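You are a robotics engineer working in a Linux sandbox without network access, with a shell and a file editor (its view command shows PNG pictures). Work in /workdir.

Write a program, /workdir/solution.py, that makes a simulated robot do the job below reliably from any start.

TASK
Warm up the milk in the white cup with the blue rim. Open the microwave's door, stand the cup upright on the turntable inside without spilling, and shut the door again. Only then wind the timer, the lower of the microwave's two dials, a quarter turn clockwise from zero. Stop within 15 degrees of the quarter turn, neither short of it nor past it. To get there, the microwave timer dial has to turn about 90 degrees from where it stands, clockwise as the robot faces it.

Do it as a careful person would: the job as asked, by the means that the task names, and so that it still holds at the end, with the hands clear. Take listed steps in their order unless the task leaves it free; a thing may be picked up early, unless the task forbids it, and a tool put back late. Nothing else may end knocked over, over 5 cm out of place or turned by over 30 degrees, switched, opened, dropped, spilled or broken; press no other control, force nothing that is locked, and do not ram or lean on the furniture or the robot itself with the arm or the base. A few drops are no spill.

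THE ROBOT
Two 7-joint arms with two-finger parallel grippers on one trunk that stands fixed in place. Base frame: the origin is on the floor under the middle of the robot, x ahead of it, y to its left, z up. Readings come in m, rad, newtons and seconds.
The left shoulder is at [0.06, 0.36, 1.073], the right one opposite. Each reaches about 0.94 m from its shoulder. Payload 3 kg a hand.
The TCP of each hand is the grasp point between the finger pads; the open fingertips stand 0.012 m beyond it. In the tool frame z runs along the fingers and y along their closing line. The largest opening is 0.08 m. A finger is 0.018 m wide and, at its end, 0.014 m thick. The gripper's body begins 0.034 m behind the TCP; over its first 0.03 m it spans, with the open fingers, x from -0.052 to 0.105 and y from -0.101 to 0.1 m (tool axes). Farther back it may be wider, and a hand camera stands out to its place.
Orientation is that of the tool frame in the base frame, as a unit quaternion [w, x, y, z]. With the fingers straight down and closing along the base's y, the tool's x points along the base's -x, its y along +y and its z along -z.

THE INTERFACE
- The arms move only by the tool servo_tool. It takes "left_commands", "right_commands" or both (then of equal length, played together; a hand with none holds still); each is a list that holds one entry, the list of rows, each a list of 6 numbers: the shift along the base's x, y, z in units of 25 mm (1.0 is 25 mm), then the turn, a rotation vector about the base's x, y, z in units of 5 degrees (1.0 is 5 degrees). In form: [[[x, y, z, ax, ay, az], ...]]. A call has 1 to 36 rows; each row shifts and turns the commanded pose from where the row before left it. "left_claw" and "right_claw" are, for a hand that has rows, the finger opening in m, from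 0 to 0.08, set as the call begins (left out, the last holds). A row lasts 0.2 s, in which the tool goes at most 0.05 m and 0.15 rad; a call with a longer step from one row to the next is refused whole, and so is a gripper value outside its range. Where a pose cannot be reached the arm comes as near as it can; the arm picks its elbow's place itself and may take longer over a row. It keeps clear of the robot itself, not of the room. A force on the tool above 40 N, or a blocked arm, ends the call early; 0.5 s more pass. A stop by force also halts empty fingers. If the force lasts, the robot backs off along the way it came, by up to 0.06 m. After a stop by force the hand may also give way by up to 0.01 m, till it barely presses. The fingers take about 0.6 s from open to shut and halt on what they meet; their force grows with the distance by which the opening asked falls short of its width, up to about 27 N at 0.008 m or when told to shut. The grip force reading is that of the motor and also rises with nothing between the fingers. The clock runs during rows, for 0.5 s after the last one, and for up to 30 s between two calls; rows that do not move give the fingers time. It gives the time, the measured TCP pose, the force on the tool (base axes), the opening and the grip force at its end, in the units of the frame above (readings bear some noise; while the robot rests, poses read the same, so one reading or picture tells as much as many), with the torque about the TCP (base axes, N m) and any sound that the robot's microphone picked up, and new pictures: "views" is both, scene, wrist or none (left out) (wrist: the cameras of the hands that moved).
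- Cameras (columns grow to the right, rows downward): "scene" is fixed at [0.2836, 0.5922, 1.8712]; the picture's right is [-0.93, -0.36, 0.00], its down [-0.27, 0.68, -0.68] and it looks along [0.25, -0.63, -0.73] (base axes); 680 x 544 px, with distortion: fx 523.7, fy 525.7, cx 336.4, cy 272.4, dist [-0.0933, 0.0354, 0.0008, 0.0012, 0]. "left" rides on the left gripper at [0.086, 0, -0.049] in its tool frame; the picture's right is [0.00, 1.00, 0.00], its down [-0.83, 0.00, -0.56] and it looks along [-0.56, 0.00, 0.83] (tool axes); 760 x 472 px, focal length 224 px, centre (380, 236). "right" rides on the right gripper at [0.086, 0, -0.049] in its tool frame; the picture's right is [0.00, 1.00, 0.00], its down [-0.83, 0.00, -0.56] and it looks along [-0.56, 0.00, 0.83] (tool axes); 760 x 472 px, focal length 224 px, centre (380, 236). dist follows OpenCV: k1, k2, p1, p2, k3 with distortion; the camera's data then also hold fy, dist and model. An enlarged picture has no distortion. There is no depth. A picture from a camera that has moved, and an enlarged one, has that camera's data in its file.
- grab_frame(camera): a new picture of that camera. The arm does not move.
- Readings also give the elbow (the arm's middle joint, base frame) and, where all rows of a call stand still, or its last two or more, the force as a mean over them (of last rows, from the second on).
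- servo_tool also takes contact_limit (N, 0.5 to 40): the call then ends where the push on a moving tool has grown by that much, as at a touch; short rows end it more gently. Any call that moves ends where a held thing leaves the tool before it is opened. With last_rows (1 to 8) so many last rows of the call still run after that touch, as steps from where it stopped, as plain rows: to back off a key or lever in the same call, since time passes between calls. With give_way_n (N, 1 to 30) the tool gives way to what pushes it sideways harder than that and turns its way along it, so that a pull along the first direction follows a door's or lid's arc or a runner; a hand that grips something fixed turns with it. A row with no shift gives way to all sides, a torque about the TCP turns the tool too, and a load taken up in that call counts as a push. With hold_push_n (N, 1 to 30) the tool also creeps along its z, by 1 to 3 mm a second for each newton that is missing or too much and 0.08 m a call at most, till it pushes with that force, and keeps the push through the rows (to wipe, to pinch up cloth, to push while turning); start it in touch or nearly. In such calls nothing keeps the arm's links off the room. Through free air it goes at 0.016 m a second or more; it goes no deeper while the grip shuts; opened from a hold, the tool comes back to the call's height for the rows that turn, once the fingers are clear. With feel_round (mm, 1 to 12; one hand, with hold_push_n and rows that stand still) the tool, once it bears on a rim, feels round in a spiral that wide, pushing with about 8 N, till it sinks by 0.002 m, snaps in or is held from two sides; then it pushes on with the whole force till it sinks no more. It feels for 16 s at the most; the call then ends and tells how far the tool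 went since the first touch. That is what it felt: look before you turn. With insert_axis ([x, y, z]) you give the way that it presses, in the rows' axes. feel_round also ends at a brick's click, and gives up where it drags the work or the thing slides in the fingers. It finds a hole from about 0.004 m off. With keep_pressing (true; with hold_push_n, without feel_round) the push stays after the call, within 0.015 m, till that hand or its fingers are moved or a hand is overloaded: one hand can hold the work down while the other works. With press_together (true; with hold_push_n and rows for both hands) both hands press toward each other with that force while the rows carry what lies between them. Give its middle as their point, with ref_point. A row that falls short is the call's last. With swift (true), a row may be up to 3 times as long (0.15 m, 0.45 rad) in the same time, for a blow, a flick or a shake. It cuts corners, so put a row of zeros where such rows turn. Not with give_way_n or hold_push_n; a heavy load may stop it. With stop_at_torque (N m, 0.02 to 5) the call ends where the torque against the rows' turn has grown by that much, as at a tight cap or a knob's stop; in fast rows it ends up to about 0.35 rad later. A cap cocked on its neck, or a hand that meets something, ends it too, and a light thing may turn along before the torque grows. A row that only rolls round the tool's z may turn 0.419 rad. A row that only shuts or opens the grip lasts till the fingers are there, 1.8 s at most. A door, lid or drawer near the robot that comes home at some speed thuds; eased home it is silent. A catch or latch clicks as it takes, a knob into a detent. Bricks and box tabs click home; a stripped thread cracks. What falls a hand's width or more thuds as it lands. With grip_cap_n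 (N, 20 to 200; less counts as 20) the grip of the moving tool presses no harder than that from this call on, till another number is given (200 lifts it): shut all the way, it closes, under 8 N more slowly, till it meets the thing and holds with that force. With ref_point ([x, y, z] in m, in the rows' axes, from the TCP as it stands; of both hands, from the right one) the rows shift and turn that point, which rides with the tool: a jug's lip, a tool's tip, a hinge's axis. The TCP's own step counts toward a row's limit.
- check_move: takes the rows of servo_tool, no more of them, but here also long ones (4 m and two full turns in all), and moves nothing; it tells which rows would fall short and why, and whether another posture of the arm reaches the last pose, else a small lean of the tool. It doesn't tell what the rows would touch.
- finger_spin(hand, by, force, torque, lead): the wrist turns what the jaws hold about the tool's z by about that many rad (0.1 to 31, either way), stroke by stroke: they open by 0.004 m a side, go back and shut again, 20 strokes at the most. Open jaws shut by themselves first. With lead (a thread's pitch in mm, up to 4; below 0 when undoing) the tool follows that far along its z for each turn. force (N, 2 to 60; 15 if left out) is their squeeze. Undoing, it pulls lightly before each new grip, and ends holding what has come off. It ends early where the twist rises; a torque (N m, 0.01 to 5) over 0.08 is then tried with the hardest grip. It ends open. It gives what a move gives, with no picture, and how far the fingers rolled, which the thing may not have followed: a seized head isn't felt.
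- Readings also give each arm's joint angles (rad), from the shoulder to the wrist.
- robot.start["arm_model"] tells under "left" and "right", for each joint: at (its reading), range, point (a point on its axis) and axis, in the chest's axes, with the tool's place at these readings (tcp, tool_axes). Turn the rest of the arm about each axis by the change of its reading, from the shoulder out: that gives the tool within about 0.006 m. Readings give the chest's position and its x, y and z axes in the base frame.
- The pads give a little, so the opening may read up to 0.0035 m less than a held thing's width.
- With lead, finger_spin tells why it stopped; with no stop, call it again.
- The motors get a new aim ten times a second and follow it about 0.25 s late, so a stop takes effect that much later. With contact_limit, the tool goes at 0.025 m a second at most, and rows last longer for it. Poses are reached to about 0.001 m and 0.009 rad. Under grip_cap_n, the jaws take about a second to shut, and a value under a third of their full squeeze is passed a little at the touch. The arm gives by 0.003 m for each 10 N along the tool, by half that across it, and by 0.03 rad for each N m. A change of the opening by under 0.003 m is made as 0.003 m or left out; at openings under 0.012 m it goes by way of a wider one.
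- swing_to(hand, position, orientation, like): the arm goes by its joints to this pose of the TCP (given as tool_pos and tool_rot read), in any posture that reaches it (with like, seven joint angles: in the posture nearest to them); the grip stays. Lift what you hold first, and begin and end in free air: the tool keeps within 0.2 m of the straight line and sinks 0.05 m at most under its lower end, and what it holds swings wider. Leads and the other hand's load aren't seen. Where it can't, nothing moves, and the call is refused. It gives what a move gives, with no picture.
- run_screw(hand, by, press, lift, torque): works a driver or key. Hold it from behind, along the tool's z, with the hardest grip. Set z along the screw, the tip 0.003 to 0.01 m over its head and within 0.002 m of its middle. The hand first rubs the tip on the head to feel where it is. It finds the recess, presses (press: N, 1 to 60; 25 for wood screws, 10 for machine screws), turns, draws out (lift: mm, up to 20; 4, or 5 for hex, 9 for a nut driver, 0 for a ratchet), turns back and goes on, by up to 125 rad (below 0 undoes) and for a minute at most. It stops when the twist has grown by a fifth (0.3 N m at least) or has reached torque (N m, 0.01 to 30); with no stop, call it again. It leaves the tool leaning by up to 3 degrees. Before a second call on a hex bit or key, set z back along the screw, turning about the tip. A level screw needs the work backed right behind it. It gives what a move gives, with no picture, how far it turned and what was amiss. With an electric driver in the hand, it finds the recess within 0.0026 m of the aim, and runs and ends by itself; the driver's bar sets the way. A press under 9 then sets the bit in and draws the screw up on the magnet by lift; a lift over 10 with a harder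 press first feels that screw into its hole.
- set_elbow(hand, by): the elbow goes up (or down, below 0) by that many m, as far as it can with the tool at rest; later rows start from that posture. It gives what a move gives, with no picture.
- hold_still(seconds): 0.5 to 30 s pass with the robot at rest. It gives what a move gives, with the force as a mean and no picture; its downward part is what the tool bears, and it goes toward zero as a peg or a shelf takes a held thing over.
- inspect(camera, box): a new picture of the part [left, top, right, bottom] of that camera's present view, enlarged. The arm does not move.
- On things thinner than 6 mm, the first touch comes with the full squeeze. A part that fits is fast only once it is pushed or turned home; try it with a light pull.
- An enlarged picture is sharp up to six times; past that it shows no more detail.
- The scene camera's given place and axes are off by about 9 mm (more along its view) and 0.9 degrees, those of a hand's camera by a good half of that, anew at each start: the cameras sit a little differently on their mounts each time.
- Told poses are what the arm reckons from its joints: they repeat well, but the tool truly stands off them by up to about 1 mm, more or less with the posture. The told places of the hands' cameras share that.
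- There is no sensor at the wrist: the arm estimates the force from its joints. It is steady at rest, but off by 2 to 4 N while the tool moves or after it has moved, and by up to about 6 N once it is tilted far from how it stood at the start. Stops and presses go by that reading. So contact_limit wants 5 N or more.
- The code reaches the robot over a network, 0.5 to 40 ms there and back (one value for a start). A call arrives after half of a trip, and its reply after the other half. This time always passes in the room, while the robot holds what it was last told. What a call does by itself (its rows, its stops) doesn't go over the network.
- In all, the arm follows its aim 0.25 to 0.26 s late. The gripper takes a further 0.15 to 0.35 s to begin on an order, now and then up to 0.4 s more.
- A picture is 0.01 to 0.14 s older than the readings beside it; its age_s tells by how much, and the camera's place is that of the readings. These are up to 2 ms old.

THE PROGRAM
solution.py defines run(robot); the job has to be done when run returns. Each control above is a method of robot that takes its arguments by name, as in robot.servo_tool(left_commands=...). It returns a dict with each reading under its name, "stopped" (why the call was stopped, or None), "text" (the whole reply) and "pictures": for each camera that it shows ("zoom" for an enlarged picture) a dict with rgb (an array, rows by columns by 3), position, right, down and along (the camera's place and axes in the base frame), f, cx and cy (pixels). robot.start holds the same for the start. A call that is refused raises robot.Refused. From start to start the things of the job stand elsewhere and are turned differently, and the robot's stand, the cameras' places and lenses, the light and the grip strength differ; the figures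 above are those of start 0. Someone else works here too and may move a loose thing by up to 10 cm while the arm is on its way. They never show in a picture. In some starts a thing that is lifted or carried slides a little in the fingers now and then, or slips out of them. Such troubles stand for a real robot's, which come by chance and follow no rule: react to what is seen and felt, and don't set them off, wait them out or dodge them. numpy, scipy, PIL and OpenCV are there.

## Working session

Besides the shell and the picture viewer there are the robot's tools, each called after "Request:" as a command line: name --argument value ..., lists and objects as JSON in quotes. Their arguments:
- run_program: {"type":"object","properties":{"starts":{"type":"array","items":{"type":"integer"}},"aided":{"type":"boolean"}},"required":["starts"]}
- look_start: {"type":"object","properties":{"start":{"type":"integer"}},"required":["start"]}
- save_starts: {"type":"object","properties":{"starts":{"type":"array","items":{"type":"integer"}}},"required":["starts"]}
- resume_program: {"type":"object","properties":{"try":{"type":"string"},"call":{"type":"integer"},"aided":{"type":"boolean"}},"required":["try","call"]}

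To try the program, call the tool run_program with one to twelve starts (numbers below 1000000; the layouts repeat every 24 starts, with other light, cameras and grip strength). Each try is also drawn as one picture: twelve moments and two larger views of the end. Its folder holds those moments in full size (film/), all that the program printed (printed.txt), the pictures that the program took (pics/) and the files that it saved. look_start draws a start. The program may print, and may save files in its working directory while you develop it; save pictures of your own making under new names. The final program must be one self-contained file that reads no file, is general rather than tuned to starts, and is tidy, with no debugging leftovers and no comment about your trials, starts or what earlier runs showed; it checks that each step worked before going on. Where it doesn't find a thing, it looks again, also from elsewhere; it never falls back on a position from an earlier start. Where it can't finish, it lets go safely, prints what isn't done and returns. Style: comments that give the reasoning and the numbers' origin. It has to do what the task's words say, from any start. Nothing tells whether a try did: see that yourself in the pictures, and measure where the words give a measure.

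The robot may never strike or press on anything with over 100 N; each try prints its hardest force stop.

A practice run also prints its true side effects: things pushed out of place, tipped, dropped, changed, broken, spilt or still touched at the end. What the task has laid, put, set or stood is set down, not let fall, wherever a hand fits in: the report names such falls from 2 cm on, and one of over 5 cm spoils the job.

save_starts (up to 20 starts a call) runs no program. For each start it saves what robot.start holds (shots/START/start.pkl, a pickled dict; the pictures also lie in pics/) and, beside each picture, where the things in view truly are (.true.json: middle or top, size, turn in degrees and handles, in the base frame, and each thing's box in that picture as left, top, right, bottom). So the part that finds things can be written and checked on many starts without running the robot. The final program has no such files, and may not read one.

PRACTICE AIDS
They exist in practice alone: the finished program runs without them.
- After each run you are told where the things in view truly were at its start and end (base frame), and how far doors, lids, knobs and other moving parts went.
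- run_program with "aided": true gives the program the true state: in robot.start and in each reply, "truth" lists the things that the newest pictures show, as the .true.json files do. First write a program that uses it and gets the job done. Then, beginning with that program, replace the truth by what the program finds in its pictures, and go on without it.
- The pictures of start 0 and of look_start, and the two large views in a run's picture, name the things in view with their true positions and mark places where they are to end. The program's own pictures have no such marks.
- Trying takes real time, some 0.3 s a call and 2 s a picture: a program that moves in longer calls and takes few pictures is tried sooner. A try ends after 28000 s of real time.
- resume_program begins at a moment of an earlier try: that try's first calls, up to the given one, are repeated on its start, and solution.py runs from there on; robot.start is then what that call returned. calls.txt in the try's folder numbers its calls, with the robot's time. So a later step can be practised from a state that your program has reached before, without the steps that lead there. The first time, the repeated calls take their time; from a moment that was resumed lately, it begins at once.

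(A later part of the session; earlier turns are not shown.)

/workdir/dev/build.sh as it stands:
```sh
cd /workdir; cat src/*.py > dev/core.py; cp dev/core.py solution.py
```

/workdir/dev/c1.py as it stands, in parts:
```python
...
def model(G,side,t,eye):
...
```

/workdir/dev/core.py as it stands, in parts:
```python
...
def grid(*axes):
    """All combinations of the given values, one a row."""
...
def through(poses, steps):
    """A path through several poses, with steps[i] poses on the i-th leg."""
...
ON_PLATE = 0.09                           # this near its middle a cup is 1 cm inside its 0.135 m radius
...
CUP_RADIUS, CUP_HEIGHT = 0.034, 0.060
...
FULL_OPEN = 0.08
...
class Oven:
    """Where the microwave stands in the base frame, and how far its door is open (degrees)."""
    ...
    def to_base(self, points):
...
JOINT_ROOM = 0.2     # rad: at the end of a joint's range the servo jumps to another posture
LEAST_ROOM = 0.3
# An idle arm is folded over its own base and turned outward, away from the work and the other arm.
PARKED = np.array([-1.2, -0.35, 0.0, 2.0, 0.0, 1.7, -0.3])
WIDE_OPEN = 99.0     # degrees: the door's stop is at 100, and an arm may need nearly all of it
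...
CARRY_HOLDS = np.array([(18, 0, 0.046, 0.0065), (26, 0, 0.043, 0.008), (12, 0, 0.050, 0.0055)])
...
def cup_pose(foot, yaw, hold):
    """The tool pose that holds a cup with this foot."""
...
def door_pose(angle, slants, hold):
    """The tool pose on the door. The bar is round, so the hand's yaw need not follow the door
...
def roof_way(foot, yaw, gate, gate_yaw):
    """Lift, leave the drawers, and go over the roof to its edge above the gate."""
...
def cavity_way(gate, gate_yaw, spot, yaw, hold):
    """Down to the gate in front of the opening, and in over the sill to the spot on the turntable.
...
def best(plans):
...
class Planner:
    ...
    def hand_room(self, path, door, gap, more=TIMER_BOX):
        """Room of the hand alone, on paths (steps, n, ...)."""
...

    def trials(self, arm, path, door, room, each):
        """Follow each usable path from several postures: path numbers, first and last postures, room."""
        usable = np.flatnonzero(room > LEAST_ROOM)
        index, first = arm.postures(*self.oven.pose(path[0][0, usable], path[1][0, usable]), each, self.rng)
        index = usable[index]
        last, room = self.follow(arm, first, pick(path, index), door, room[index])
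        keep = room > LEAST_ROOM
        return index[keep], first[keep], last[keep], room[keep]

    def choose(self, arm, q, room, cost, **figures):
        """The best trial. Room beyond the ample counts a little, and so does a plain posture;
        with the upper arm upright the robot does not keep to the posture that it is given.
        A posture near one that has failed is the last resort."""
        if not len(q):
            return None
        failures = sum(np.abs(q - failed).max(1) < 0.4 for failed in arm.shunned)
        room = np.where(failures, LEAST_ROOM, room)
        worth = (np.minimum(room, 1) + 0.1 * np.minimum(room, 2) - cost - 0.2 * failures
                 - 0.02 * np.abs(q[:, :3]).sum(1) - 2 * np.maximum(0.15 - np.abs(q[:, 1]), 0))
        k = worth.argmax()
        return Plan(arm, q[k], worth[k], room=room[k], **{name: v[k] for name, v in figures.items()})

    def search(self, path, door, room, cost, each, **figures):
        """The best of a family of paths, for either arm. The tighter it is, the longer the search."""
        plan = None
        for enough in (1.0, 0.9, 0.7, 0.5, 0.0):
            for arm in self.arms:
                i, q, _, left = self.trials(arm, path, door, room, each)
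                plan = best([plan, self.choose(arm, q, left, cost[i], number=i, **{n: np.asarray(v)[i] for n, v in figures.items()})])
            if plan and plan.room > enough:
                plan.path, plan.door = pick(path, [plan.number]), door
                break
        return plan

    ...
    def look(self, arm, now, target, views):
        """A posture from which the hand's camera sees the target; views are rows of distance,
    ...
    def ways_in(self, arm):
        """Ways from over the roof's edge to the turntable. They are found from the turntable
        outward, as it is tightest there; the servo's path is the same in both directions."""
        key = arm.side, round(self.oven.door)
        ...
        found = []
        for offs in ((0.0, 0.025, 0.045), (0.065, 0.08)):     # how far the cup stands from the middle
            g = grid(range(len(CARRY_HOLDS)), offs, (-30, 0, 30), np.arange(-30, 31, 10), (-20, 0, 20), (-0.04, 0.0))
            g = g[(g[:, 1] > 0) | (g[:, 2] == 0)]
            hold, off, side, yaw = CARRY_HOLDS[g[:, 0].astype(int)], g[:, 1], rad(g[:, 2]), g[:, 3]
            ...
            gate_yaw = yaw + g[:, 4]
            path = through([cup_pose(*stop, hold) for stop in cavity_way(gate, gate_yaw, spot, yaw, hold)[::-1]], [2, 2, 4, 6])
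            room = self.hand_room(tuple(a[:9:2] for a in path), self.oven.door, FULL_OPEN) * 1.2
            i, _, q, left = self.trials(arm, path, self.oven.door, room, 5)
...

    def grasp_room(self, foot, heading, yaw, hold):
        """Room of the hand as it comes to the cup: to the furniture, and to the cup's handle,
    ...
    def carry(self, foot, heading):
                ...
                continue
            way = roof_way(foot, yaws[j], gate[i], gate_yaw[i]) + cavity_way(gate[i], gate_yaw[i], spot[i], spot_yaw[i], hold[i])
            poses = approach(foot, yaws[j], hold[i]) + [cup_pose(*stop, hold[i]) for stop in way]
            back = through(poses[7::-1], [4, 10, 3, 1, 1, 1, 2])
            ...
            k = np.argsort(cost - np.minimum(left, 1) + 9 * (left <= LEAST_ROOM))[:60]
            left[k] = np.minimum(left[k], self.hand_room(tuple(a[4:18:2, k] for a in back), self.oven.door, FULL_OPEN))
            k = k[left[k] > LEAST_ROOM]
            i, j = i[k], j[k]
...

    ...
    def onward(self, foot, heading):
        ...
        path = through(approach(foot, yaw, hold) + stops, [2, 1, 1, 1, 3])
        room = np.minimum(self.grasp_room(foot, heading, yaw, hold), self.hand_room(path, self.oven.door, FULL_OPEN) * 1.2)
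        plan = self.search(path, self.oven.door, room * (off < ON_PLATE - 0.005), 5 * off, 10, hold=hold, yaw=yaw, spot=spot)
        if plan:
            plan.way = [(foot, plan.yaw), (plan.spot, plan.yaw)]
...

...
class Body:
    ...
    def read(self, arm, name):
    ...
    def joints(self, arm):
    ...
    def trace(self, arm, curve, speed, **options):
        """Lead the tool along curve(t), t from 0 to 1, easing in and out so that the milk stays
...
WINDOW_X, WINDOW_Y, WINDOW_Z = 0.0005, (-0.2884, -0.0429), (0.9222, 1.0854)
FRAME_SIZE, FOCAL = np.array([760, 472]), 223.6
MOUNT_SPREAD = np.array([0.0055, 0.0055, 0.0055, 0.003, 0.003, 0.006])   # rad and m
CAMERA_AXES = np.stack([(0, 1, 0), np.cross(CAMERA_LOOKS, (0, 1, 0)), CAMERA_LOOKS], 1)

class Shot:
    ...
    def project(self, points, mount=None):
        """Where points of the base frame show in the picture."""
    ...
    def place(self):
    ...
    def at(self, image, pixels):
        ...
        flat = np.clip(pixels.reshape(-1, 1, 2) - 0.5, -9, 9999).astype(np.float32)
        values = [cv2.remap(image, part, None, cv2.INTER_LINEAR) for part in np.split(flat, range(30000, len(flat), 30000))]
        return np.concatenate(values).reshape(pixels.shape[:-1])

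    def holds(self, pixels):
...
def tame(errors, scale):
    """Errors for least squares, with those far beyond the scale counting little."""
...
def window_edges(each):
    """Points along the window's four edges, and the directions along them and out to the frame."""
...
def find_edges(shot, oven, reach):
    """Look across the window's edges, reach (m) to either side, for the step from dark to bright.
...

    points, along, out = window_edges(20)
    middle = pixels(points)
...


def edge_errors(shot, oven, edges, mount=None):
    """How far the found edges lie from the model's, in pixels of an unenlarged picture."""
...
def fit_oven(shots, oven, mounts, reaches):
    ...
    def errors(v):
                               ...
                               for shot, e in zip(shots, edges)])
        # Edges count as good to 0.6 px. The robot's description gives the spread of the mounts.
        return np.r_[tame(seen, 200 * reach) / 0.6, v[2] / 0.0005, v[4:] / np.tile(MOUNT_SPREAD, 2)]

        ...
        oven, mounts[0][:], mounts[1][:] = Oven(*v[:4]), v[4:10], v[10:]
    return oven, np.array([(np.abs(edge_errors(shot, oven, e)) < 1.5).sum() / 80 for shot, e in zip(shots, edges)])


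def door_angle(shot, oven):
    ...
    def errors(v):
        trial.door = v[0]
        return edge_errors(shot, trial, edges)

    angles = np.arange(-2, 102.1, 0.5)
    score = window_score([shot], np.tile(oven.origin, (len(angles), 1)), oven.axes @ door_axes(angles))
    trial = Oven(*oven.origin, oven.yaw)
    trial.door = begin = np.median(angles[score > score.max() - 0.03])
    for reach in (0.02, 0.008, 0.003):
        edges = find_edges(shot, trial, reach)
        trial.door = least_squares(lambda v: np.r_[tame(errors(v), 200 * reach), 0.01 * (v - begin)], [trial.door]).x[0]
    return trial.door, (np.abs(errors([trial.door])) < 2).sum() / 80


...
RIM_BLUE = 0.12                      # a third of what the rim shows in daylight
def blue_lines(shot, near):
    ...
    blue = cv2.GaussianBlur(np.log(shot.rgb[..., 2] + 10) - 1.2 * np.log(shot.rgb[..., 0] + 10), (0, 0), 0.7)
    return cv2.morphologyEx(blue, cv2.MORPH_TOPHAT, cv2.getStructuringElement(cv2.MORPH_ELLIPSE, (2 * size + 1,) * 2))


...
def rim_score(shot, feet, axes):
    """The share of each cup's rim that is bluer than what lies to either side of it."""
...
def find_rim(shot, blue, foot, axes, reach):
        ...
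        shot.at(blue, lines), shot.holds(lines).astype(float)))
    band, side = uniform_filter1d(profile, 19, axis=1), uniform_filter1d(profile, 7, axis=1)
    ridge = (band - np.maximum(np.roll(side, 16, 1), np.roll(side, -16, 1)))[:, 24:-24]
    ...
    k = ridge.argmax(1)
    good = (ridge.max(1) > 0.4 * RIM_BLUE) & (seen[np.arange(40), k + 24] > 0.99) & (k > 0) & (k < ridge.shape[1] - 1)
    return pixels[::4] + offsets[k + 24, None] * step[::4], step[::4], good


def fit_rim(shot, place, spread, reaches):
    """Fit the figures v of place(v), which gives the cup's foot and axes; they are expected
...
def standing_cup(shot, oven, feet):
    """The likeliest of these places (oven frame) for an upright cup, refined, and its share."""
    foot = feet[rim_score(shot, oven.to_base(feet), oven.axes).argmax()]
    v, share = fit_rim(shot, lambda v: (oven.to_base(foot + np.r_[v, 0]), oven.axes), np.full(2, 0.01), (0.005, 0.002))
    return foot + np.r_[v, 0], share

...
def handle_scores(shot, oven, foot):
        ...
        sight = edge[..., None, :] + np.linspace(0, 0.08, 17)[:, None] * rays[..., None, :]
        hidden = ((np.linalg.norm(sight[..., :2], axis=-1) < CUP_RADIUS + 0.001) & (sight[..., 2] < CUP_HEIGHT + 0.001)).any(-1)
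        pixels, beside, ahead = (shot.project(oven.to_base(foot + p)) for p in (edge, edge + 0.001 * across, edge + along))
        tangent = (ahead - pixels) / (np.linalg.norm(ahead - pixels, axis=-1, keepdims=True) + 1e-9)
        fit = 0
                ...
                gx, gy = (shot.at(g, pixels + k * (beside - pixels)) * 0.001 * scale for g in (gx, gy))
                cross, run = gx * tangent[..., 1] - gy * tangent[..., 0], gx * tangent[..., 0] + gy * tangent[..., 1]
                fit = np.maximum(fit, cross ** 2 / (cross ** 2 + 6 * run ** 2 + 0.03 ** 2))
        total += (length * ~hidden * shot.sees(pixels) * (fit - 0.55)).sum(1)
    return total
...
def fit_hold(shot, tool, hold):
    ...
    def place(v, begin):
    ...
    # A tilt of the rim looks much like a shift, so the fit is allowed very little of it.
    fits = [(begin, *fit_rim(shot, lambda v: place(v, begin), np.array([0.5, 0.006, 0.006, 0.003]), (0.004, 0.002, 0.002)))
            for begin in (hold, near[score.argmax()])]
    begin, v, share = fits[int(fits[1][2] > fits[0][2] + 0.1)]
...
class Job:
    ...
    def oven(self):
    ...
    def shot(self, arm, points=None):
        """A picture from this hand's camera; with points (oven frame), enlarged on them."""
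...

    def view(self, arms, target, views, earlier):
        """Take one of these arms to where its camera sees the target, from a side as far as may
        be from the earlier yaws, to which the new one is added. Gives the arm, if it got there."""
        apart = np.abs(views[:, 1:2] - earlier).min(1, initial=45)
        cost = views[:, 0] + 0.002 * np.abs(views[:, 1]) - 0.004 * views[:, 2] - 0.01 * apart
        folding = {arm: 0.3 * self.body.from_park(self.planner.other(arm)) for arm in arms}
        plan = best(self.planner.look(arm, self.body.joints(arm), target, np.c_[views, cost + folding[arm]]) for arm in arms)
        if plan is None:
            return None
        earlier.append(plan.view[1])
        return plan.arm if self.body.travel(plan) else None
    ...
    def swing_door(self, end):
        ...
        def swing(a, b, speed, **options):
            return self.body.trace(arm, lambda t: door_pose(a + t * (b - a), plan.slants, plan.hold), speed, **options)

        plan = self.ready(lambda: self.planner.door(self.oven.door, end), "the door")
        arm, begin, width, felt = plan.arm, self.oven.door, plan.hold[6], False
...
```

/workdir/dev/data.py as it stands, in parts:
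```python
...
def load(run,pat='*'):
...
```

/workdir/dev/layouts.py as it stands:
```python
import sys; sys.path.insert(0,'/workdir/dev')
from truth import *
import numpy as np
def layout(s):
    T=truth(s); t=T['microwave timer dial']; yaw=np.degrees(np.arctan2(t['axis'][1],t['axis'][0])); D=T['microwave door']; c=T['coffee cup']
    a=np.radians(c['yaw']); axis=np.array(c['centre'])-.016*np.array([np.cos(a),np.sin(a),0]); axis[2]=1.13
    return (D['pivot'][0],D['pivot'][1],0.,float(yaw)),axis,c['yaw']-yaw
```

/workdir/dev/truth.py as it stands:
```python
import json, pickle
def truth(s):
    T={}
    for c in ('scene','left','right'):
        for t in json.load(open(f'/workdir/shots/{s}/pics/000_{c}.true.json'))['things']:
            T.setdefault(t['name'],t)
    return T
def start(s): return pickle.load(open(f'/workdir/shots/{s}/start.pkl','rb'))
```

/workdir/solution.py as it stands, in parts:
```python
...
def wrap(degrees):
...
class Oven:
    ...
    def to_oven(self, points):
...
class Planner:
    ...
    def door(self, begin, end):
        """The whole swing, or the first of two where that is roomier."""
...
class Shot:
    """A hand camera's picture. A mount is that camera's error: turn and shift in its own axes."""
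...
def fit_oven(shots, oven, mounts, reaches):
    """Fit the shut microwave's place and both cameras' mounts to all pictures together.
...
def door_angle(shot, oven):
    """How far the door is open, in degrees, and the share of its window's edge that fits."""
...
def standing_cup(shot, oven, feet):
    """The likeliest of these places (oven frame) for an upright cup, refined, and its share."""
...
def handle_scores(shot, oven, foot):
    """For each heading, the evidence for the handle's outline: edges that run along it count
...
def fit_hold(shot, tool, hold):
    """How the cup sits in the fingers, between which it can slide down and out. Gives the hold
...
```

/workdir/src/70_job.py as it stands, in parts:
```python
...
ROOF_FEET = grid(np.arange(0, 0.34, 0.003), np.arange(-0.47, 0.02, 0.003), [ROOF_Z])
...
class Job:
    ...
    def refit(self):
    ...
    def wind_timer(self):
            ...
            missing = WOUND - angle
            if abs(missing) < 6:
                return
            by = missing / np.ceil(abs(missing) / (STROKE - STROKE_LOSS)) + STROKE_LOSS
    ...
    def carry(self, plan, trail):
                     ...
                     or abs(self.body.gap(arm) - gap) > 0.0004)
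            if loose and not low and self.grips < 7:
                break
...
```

```bash
cd /workdir && cp dev/core.py dev/core_before_tidy.py && python - <<'E'
def sub(f,a,b,n=1):
    s=open(f).read(); assert s.count(a)==n,(f,a,s.count(a)); open(f,'w').write(s.replace(a,b))
P='src/40_plan.py'
sub(P,'def trials(','def candidates(')
sub(P,'self.trials(','self.candidates(',2)
sub(P,'"""The best trial. Room','"""The best candidate. Room')
sub(P,'''                plan = best([plan, self.choose(arm, q, left, cost[i], number=i, **{n: np.asarray(v)[i] for n, v in figures.items()})])
''','''                theirs = {name: np.asarray(values)[i] for name, values in figures.items()}
                plan = best([plan, self.choose(arm, q, left, cost[i], number=i, **theirs)])
''')
sub(P,'''            g = grid(range(len(CARRY_HOLDS)), offs, (-30, 0, 30), np.arange(-30, 31, 10), (-20, 0, 20), (-0.04, 0.0))
''','''            # Hold, that distance and its direction, the hand's yaw there, the gate's extra yaw and shift.
            g = grid(range(len(CARRY_HOLDS)), offs, (-30, 0, 30), np.arange(-30, 31, 10), (-20, 0, 20), (-0.04, 0))
''')
sub(P,'''            path = through([cup_pose(*stop, hold) for stop in cavity_way(gate, gate_yaw, spot, yaw, hold)[::-1]], [2, 2, 4, 6])
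''','''            outward = cavity_way(gate, gate_yaw, spot, yaw, hold)[::-1]
            path = through([cup_pose(*stop, hold) for stop in outward], [2, 2, 4, 6])
''')
sub(P,'''            way = roof_way(foot, yaws[j], gate[i], gate_yaw[i]) + cavity_way(gate[i], gate_yaw[i], spot[i], spot_yaw[i], hold[i])
''','''            way = (roof_way(foot, yaws[j], gate[i], gate_yaw[i])
                   + cavity_way(gate[i], gate_yaw[i], spot[i], spot_yaw[i], hold[i]))
''')
sub(P,'''            left[k] = np.minimum(left[k], self.hand_room(tuple(a[4:18:2, k] for a in back), self.oven.door, FULL_OPEN))
''','''            over_roof = tuple(a[4:18:2, k] for a in back)
            left[k] = np.minimum(left[k], self.hand_room(over_roof, self.oven.door, FULL_OPEN))
''')
sub(P,'''        room = np.minimum(self.grasp_room(foot, heading, yaw, hold), self.hand_room(path, self.oven.door, FULL_OPEN) * 1.2)
        plan = self.search(path, self.oven.door, room * (off < ON_PLATE - 0.005), 5 * off, 10, hold=hold, yaw=yaw, spot=spot)
''','''        room = self.hand_room(path, self.oven.door, FULL_OPEN) * IN_CAVITY
        room = np.minimum(room, self.grasp_room(foot, heading, yaw, hold)) * (off < ON_PLATE - 0.005)
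        plan = self.search(path, self.oven.door, room, 5 * off, 10, hold=hold, yaw=yaw, spot=spot)
''')
sub(P,'self.oven.door, FULL_OPEN) * 1.2','self.oven.door, FULL_OPEN) * IN_CAVITY')
sub(P,'''LEAST_ROOM = 0.3
''','''LEAST_ROOM = 0.3
IN_CAVITY = 1.2      # inside the microwave the hand goes slowly, and its room counts so much more
''')
S='src/60_sight.py'
sub(S,'''        values = [cv2.remap(image, part, None, cv2.INTER_LINEAR) for part in np.split(flat, range(30000, len(flat), 30000))]
        return np.concatenate(values).reshape(pixels.shape[:-1])
''','''        parts = np.split(flat, range(30000, len(flat), 30000))   # remap takes fewer than 32767 rows
        values = [cv2.remap(image, part, None, cv2.INTER_LINEAR) for part in parts]
        return np.concatenate(values).reshape(pixels.shape[:-1])
''')
sub(S,'''        trial.door = v[0]
        return edge_errors(shot, trial, edges)
''','''        model.door = v[0]
        return edge_errors(shot, model, edges)
''')
sub(S,'''    trial = Oven(*oven.origin, oven.yaw)
    trial.door = begin = np.median(angles[score > score.max() - 0.03])
    for reach in (0.02, 0.008, 0.003):
        edges = find_edges(shot, trial, reach)
        trial.door = least_squares(lambda v: np.r_[tame(errors(v), 200 * reach), 0.01 * (v - begin)], [trial.door]).x[0]
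    return trial.door, (np.abs(errors([trial.door])) < 2).sum() / 80
''','''    model = Oven(*oven.origin, oven.yaw)
    model.door = begin = np.median(angles[score > score.max() - 0.03])
    for reach in (0.02, 0.008, 0.003):
        edges = find_edges(shot, model, reach)
        fit = least_squares(lambda v: np.r_[tame(errors(v), 200 * reach), 0.01 * (v - begin)], [model.door])
        model.door = fit.x[0]
    return model.door, (np.abs(errors([model.door])) < 2).sum() / len(window_edges(EDGE_POINTS)[0])
'''.replace("len(window_edges(EDGE_POINTS)[0])","EDGE_POINTS"))
sub(S,'points, along, out = window_edges(20)','points, along, out = window_edges(EDGE_POINTS // 4)')
sub(S,'''    return oven, np.array([(np.abs(edge_errors(shot, oven, e)) < 1.5).sum() / 80 for shot, e in zip(shots, edges)])
''','''    fitting = [(np.abs(edge_errors(shot, oven, e)) < 1.5).sum() for shot, e in zip(shots, edges)]
    return oven, np.array(fitting) / EDGE_POINTS
''')
sub(S,'''FRAME_SIZE, FOCAL = np.array([760, 472]), 223.6
MOUNT_SPREAD = np.array([0.0055, 0.0055, 0.0055, 0.003, 0.003, 0.006])   # rad and m
''','''EDGE_POINTS = 80   # so many points round the window are looked for, about a centimetre apart
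# The hand cameras, and how far off they may sit (rad and m), by the robot's description.
FRAME_SIZE, FOCAL = np.array([760, 472]), 223.6
MOUNT_SPREAD = np.array([0.0055, 0.0055, 0.0055, 0.003, 0.003, 0.006])
''')
sub(S,"        # Edges count as good to 0.6 px. The robot's description gives the spread of the mounts.\n","        # Edges count as good to 0.6 px, and the microwave's height over the floor to 0.5 mm.\n")
C='src/62_cup.py'
s=open(C).read(); open(C,'w').write(s.lstrip('\n'))
sub(C,'''    return cv2.morphologyEx(blue, cv2.MORPH_TOPHAT, cv2.getStructuringElement(cv2.MORPH_ELLIPSE, (2 * size + 1,) * 2))
''','''    disc = cv2.getStructuringElement(cv2.MORPH_ELLIPSE, (2 * size + 1, 2 * size + 1))
    return cv2.morphologyEx(blue, cv2.MORPH_TOPHAT, disc)
''')
sub(C,'''    good = (ridge.max(1) > 0.4 * RIM_BLUE) & (seen[np.arange(40), k + 24] > 0.99) & (k > 0) & (k < ridge.shape[1] - 1)
''','''    peak = (k > 0) & (k < ridge.shape[1] - 1) & (ridge.max(1) > 0.4 * RIM_BLUE)
    good = peak & (seen[np.arange(40), k + 24] > 0.99)
''')
sub(C,'''    band, side = uniform''','''    # In steps of 0.25 mm: the 5 mm band, against what lies 4 mm to either side of its middle.
    band, side = uniform''')
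sub(C,'''    foot = feet[rim_score(shot, oven.to_base(feet), oven.axes).argmax()]
    v, share = fit_rim(shot, lambda v: (oven.to_base(foot + np.r_[v, 0]), oven.axes), np.full(2, 0.01), (0.005, 0.002))
''','''    def place(v):
        return oven.to_base(foot + np.r_[v, 0]), oven.axes

    foot = feet[rim_score(shot, oven.to_base(feet), oven.axes).argmax()]
    v, share = fit_rim(shot, place, np.full(2, 0.01), (0.005, 0.002))
''')
sub(C,'''        hidden = ((np.linalg.norm(sight[..., :2], axis=-1) < CUP_RADIUS + 0.001) & (sight[..., 2] < CUP_HEIGHT + 0.001)).any(-1)
        pixels, beside, ahead = (shot.project(oven.to_base(foot + p)) for p in (edge, edge + 0.001 * across, edge + along))
''','''        over_cup = np.linalg.norm(sight[..., :2], axis=-1) < CUP_RADIUS + 0.001
        hidden = (over_cup & (sight[..., 2] < CUP_HEIGHT + 0.001)).any(-1)
        pixels, beside, ahead = (shot.project(oven.to_base(foot + edge + p)) for p in (0, 0.001 * across, along))
''')
sub(C,'''                cross, run = gx * tangent[..., 1] - gy * tangent[..., 0], gx * tangent[..., 0] + gy * tangent[..., 1]
                fit = np.maximum(fit, cross ** 2 / (cross ** 2 + 6 * run ** 2 + 0.03 ** 2))
''','''                athwart = gx * tangent[..., 1] - gy * tangent[..., 0]
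                lengthwise = gx * tangent[..., 0] + gy * tangent[..., 1]
                # An edge counts half if it is 22 degrees off, or as faint as 3 % in a millimetre.
                fit = np.maximum(fit, athwart ** 2 / (athwart ** 2 + 6 * lengthwise ** 2 + 0.03 ** 2))
''')
sub(C,'''    fits = [(begin, *fit_rim(shot, lambda v: place(v, begin), np.array([0.5, 0.006, 0.006, 0.003]), (0.004, 0.002, 0.002)))
''','''    spread = np.array([0.5, 0.006, 0.006, 0.003])
    fits = [(begin, *fit_rim(shot, lambda v: place(v, begin), spread, (0.004, 0.002, 0.002)))
''')
J='src/70_job.py'
sub(J,'''        plan = best(self.planner.look(arm, self.body.joints(arm), target, np.c_[views, cost + folding[arm]]) for arm in arms)
''','''        plan = best(self.planner.look(arm, self.body.joints(arm), target, np.c_[views, cost + folding[arm]])
                    for arm in arms)
''')
sub(J,'''            return self.body.trace(arm, lambda t: door_pose(a + t * (b - a), plan.slants, plan.hold), speed, **options)
''','''            return self.body.trace(
                arm, lambda t: door_pose(a + t * (b - a), plan.slants, plan.hold), speed, **options)
''')
sub(J,'''    def view(self, arms, target, views, earlier):
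        """Take one of these arms to where its camera sees the target, from a side as far as may
        be from the earlier yaws, to which the new one is added. Gives the arm, if it got there."""
        apart = np.abs(views[:, 1:2] - earlier).min(1, initial=45)
''','''    def view(self, arms, target, views, used):
        """Take one of these arms to where its camera sees the target, from a side as far as may
        be from the yaws already used, to which the new one is added. Gives the arm, if it got there."""
        apart = np.abs(views[:, 1:2] - used).min(1, initial=45)
''')
sub(J,'earlier.append(plan.view[1])','used.append(plan.view[1])')
E
sh dev/build.sh; awk 'length>116 {print FILENAME":"FNR": "length": "$0}' src/*.py; python -c "import solution"; sed -n '/^# The job/,$p' solution.py | head -20; grep -n "share > 0\.\|> 0\.5\|contrast >" src/70_job.py
```

```text
# The job.
# ---------------------------------------------------------------------------------------------
FRONT = grid((0, 0.1), (-0.46, 0), (0.87, ROOF_Z))          # corners of what to enlarge on
ROUND_CUP = grid((-0.06, 0.06), (-0.06, 0.06), (0, CUP_HEIGHT))
ROUND_DIAL = TIMER + grid((-0.034, 0), (-0.035, 0.035), (-0.035, 0.035))
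# Places for the cup's foot, 3 mm apart: half the width of its blue rim.
ROOF_FEET = grid(np.arange(0, 0.34, 0.003), np.arange(-0.47, 0.02, 0.003), [ROOF_Z])
CAVITY_FEET = grid(np.arange(0.03, 0.3, 0.003), np.arange(-0.3, -0.06, 0.003), [PLATE[2]])
NEARBY = grid(*[np.arange(-0.03, 0.031, 0.003)] * 2, [0])
STROKE = 52.0     # degrees: the most that the hand turns the timer in one hold
# The timer runs back by 0.3 degrees a second, so it loses about 2 degrees between two holds and
# about 4 while the hand is taken away at the end.
STROKE_LOSS, WOUND = 2.0, 94.0


class Job:
    def __init__(self, robot):
        self.robot = robot
        self.planner = Planner(robot.start)
        self.body = Body(robot, self.planner)
84:                if self.refit().max() > 0.5:
101:                    good += self.refit()[-1] > 0.5
102:        if (self.refit() > 0.5).sum() < 3:
115:        if share > 0.4 and abs(angle - self.oven.door) > doubt:
117:        return share > 0.4
169:            if contrast > 1.5:
213:                if share > 0.4:
231:        return slope < 0.15 or share > 0.25 and across < 0.007 and along < max(0.007, 0.005 / slope)
270:        first = first if first_share > 0.4 else plan.hold
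285:            slide = seen - first if share > 0.4 else slide
327:                placed = share > 0.4 and np.linalg.norm(seen - PLATE) < ON_PLATE
```

```bash
cd /workdir && python - <<'E'
def sub(f,a,b,n=1):
    s=open(f).read(); assert s.count(a)==n,(f,a,s.count(a)); open(f,'w').write(s.replace(a,b))
J='src/70_job.py'
sub(J,'share > 0.4','share > SEEN',6)
sub(J,'self.refit().max() > 0.5','self.refit().max() > WELL_SEEN')
sub(J,'self.refit()[-1] > 0.5','self.refit()[-1] > WELL_SEEN')
sub(J,'self.refit() > 0.5','self.refit() > WELL_SEEN')
sub(J,'''STROKE = 52.0 ''','''# The share of an outline that has to fit. The fingers may hide half of it; and with over half of
# the window's edge, three of its sides are in, which fixes its place.
SEEN, WELL_SEEN = 0.4, 0.5
MOST_GRIPS = 7    # after so many grips the cup goes on as it sits, with rounds left to finish
STROKE = 52.0 ''')
sub(J,'self.grips < 7','self.grips < MOST_GRIPS')
sub(J,'''            if abs(missing) < 6:
''','''            if abs(missing) < 6:   # well within the 15 degrees allowed, and the eye is good to 1
''')
sub(J,'''            if contrast > 1.5:
''','''            if contrast > 1.5:   # half as strong again as any other direction
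''')
E
sh dev/build.sh; awk 'length>116 {print FILENAME":"FNR": "length": "$0}' src/*.py
cat > dev/reg.py <<'E'
import sys,glob,pickle; sys.path.insert(0,'/workdir/dev')
import numpy as np, core as A, core_before_tidy as B
from truth import start
from layouts import layout
def go(M):
    out=[]
    for f in sorted(glob.glob('/workdir/runs/021_start2/*.pkl')):
        d=pickle.load(open(f,'rb'))
        if d['oven'] is None: continue
        o=M.Oven(*d['oven'][:4]); o.door=d['oven'][4]; k=d['side']=='right'
        s=M.Shot(d['pic'],d['now'][d['side']+'_finger_gap'],d['mounts'][k].copy())
        if 'seedoor' in f: out+=list(M.door_angle(s,o))
        if 'findoven' in f: r=M.fit_oven([s],o,[s.mount,np.zeros(6)],(0.008,.002)); out+=[*r[0].origin,*r[1]]
        if 'seecup' in f:
            ft,sh=M.standing_cup(s,o,M.ROOF_FEET[::3]); out+=[*ft,sh,*M.handle_scores(s,o,ft)[::20]]
        if 'seehold' in f:
            n=d['now']; p=np.array(n[d['side']+'_tool_pos']); r=M.Rotation.from_quat(np.roll(n[d['side']+'_tool_rot'],-1)).as_matrix()
            h,sh=M.fit_hold(s,(p,r),M.CARRY_HOLDS[0]); out+=[*h,sh]
    for l in (0,15):
        o,cup,hd=layout(l); P=M.Planner(start(l)); P.oven=M.Oven(*o); out+=list(P.door(0.,99.).q); P.oven.door=99.
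        out+=list(P.cup(P.oven.to_oven(cup),M.wrap(hd)).q); out+=list(P.cup(np.array([.06,-.18,.912]),20.).q)
    return np.array(out)
a,b=go(A),go(B); print(len(a),np.abs(a-b).max())
E
python dev/reg.py; sed -n '/^class Job/,$p' solution.py | sed -n '215,320p'
```

```text
284 2.0816681711721685e-16
        return slope < 0.15 or share > 0.25 and across < 0.007 and along < max(0.007, 0.005 / slope)

    def take(self, plan, foot, trail):
        """Close in on the cup, looking at each stop whether someone has moved it, and grip it."""
        for pose in approach(foot, plan.yaw, plan.hold):
            arrived = self.body.move(plan.arm, [pose], CALM)
            if not (arrived and self.still_there(plan.arm, foot)):
                return False
            trail.append(pose)
        return abs(self.body.grip(plan.arm, 0) - 2 * RIM_RADIUS) < 0.005

    def has_cup(self, arm):
        """Fingers that have lost the cup press on nothing till they meet."""
        return self.body.gap(arm) > CUP_RADIUS and self.body.read(arm, "grip_force") > 5

    def see_hold(self, arm, expected):
        """How the cup sits in the fingers, and the share of its rim that fits."""
        if expected[1] == 180:   # the camera is under the rim, and only the fingers tell of the cup
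            return expected, 1.0
        return fit_hold(self.shot(arm), self.body.measured(arm), expected)

    def cross(self, arm, poses, trail):
        """From the roof's edge to the turntable's in one even move, as there is nowhere to stand
        the cup in between. If the arm is hindered, the cup goes back to the roof."""
        poses = [self.body.pose(arm)] + poses
        arrived = self.body.move(arm, poses[1:], STEADY)
        behind = poses if arrived else passed(poses, self.body.pose(arm)[0])
        trail[:] = behind[1:]
        if not arrived and self.has_cup(arm):
            self.body.move(arm, behind[::-1], CALM)
        return arrived

    def carry(self, plan, trail):
        """Lead the cup along its way, watching how it sits in the fingers, and give its last hold.
        While it is still over the roof, a slide that is seen or felt is worth a fresh grip."""
        arm, slide, gap, poses = plan.arm, np.zeros(4), self.body.gap(plan.arm), []
        # Slides count from the first sight, which cancels the camera's error. In the shelf's shade
        # little of the rim may fit from the outset; only a loss of it tells that the cup hangs askew.
        first, first_share = self.see_hold(arm, plan.hold)
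        first = first if first_share > SEEN else plan.hold
        for foot, yaw in plan.way:
            hold, low = plan.hold + slide, foot[2] < CEILING_Z
            poses.append(cup_pose(np.r_[foot[:2], PLATE[2] + cavity_lift(hold)] if low else foot, yaw, hold))
            if foot[0] < 0:
                continue
            if len(poses) > 1:
                arrived = self.cross(arm, poses, trail)
            else:
                arrived = self.body.move(arm, poses, GENTLE if low else CALM)
                trail += poses * arrived
            poses = []
            if not (arrived and self.has_cup(arm)):
                break
            seen, share = self.see_hold(arm, first + slide)
            slide = seen - first if share > SEEN else slide
            # The opening reads steady to 0.1 mm for as long as the cup keeps its seat.
            loose = (share < 0.5 * first_share or np.abs(slide).max() > 0.005
                     or abs(self.body.gap(arm) - gap) > 0.0004)
            if loose and not low and self.grips < MOST_GRIPS:
                break
        return plan.hold + slide

    def set_down(self, arm, hold):
        """Lower the cup till it is felt to stand, or to 3 mm under where it should."""
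        for _ in range(2):
            p, r = self.body.pose(arm)
            foot, _ = held_cup((p, r), hold)
            level = COUNTER_Z if foot[0] < 0.02 else ROOF_Z if foot[2] > CEILING_Z else PLATE[2]
            if foot[2] > level + 0.002:
                self.body.move(arm, [(p + (level - 0.003 - foot[2]) * UP, r)], 0.006, contact_limit=5)
        self.body.grip(arm, FULL_OPEN)

    def move_cup(self, plan, foot):
        """Take the cup along one plan's way, and bring the empty hand back into free air by the
        trail of poses on which it came. Tells whether the cup was seen on the turntable meanwhile."""
        arm, trail, placed = plan.arm, [], False
        if self.take(plan, foot, trail):
            self.grips += 1
            hold = self.carry(plan, trail)
            if self.has_cup(arm):
                self.set_down(arm, hold)
            # Wherever the cup has come to stand, the fingers first leave it straight backward.
            foot, axes = held_cup(self.body.pose(arm), hold)
            yaw = deg(np.arctan2(axes[1, 0], axes[0, 0]))
            if foot[2] > CEILING_Z:
                trail = approach(foot, yaw, hold)[:3]
            else:
                clear = cup_pose(foot + cavity_lift(hold) * UP - 0.05 * heading_to(yaw), yaw, hold)
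                trail = [pose for pose in trail if pose[0][0] < clear[0][0] - 0.005] + [clear]
        else:
            self.body.grip(arm, FULL_OPEN)
        self.cup_inside = foot[2] < CEILING_Z
        for p, r in trail[::-1]:
            self.body.move(arm, [(p, r)], CALM)
            if self.cup_inside and not placed and p[0] < foot[0] - 0.04 and p[2] < CEILING_Z:
                seen, share, _ = self.see_cup(arm, CAVITY_FEET)
                placed = share > SEEN and np.linalg.norm(seen - PLATE) < ON_PLATE
        if self.body.gap(arm) < FULL_OPEN - 0.003:   # fingers that have lost the cup open only now, clear of it
            self.body.grip(arm, FULL_OPEN)
        return placed

    def put_cup_in(self):
        """Rounds of finding the cup and moving it. If it is moved or slips, that costs one more."""
        for _ in range(12):
            foot, heading = self.find_cup()
            if np.linalg.norm(foot - PLATE) < ON_PLATE or self.move_cup(
```

```bash
cd /workdir && sh dev/build.sh && md5sum solution.py && wc -l solution.py && grep -c "open(\|pickle\|truth" solution.py; cp solution.py dev/final_a.py
```

```text
e3d181a0d3537cd265610fb3c506581c  solution.py
1594 solution.py
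0
```

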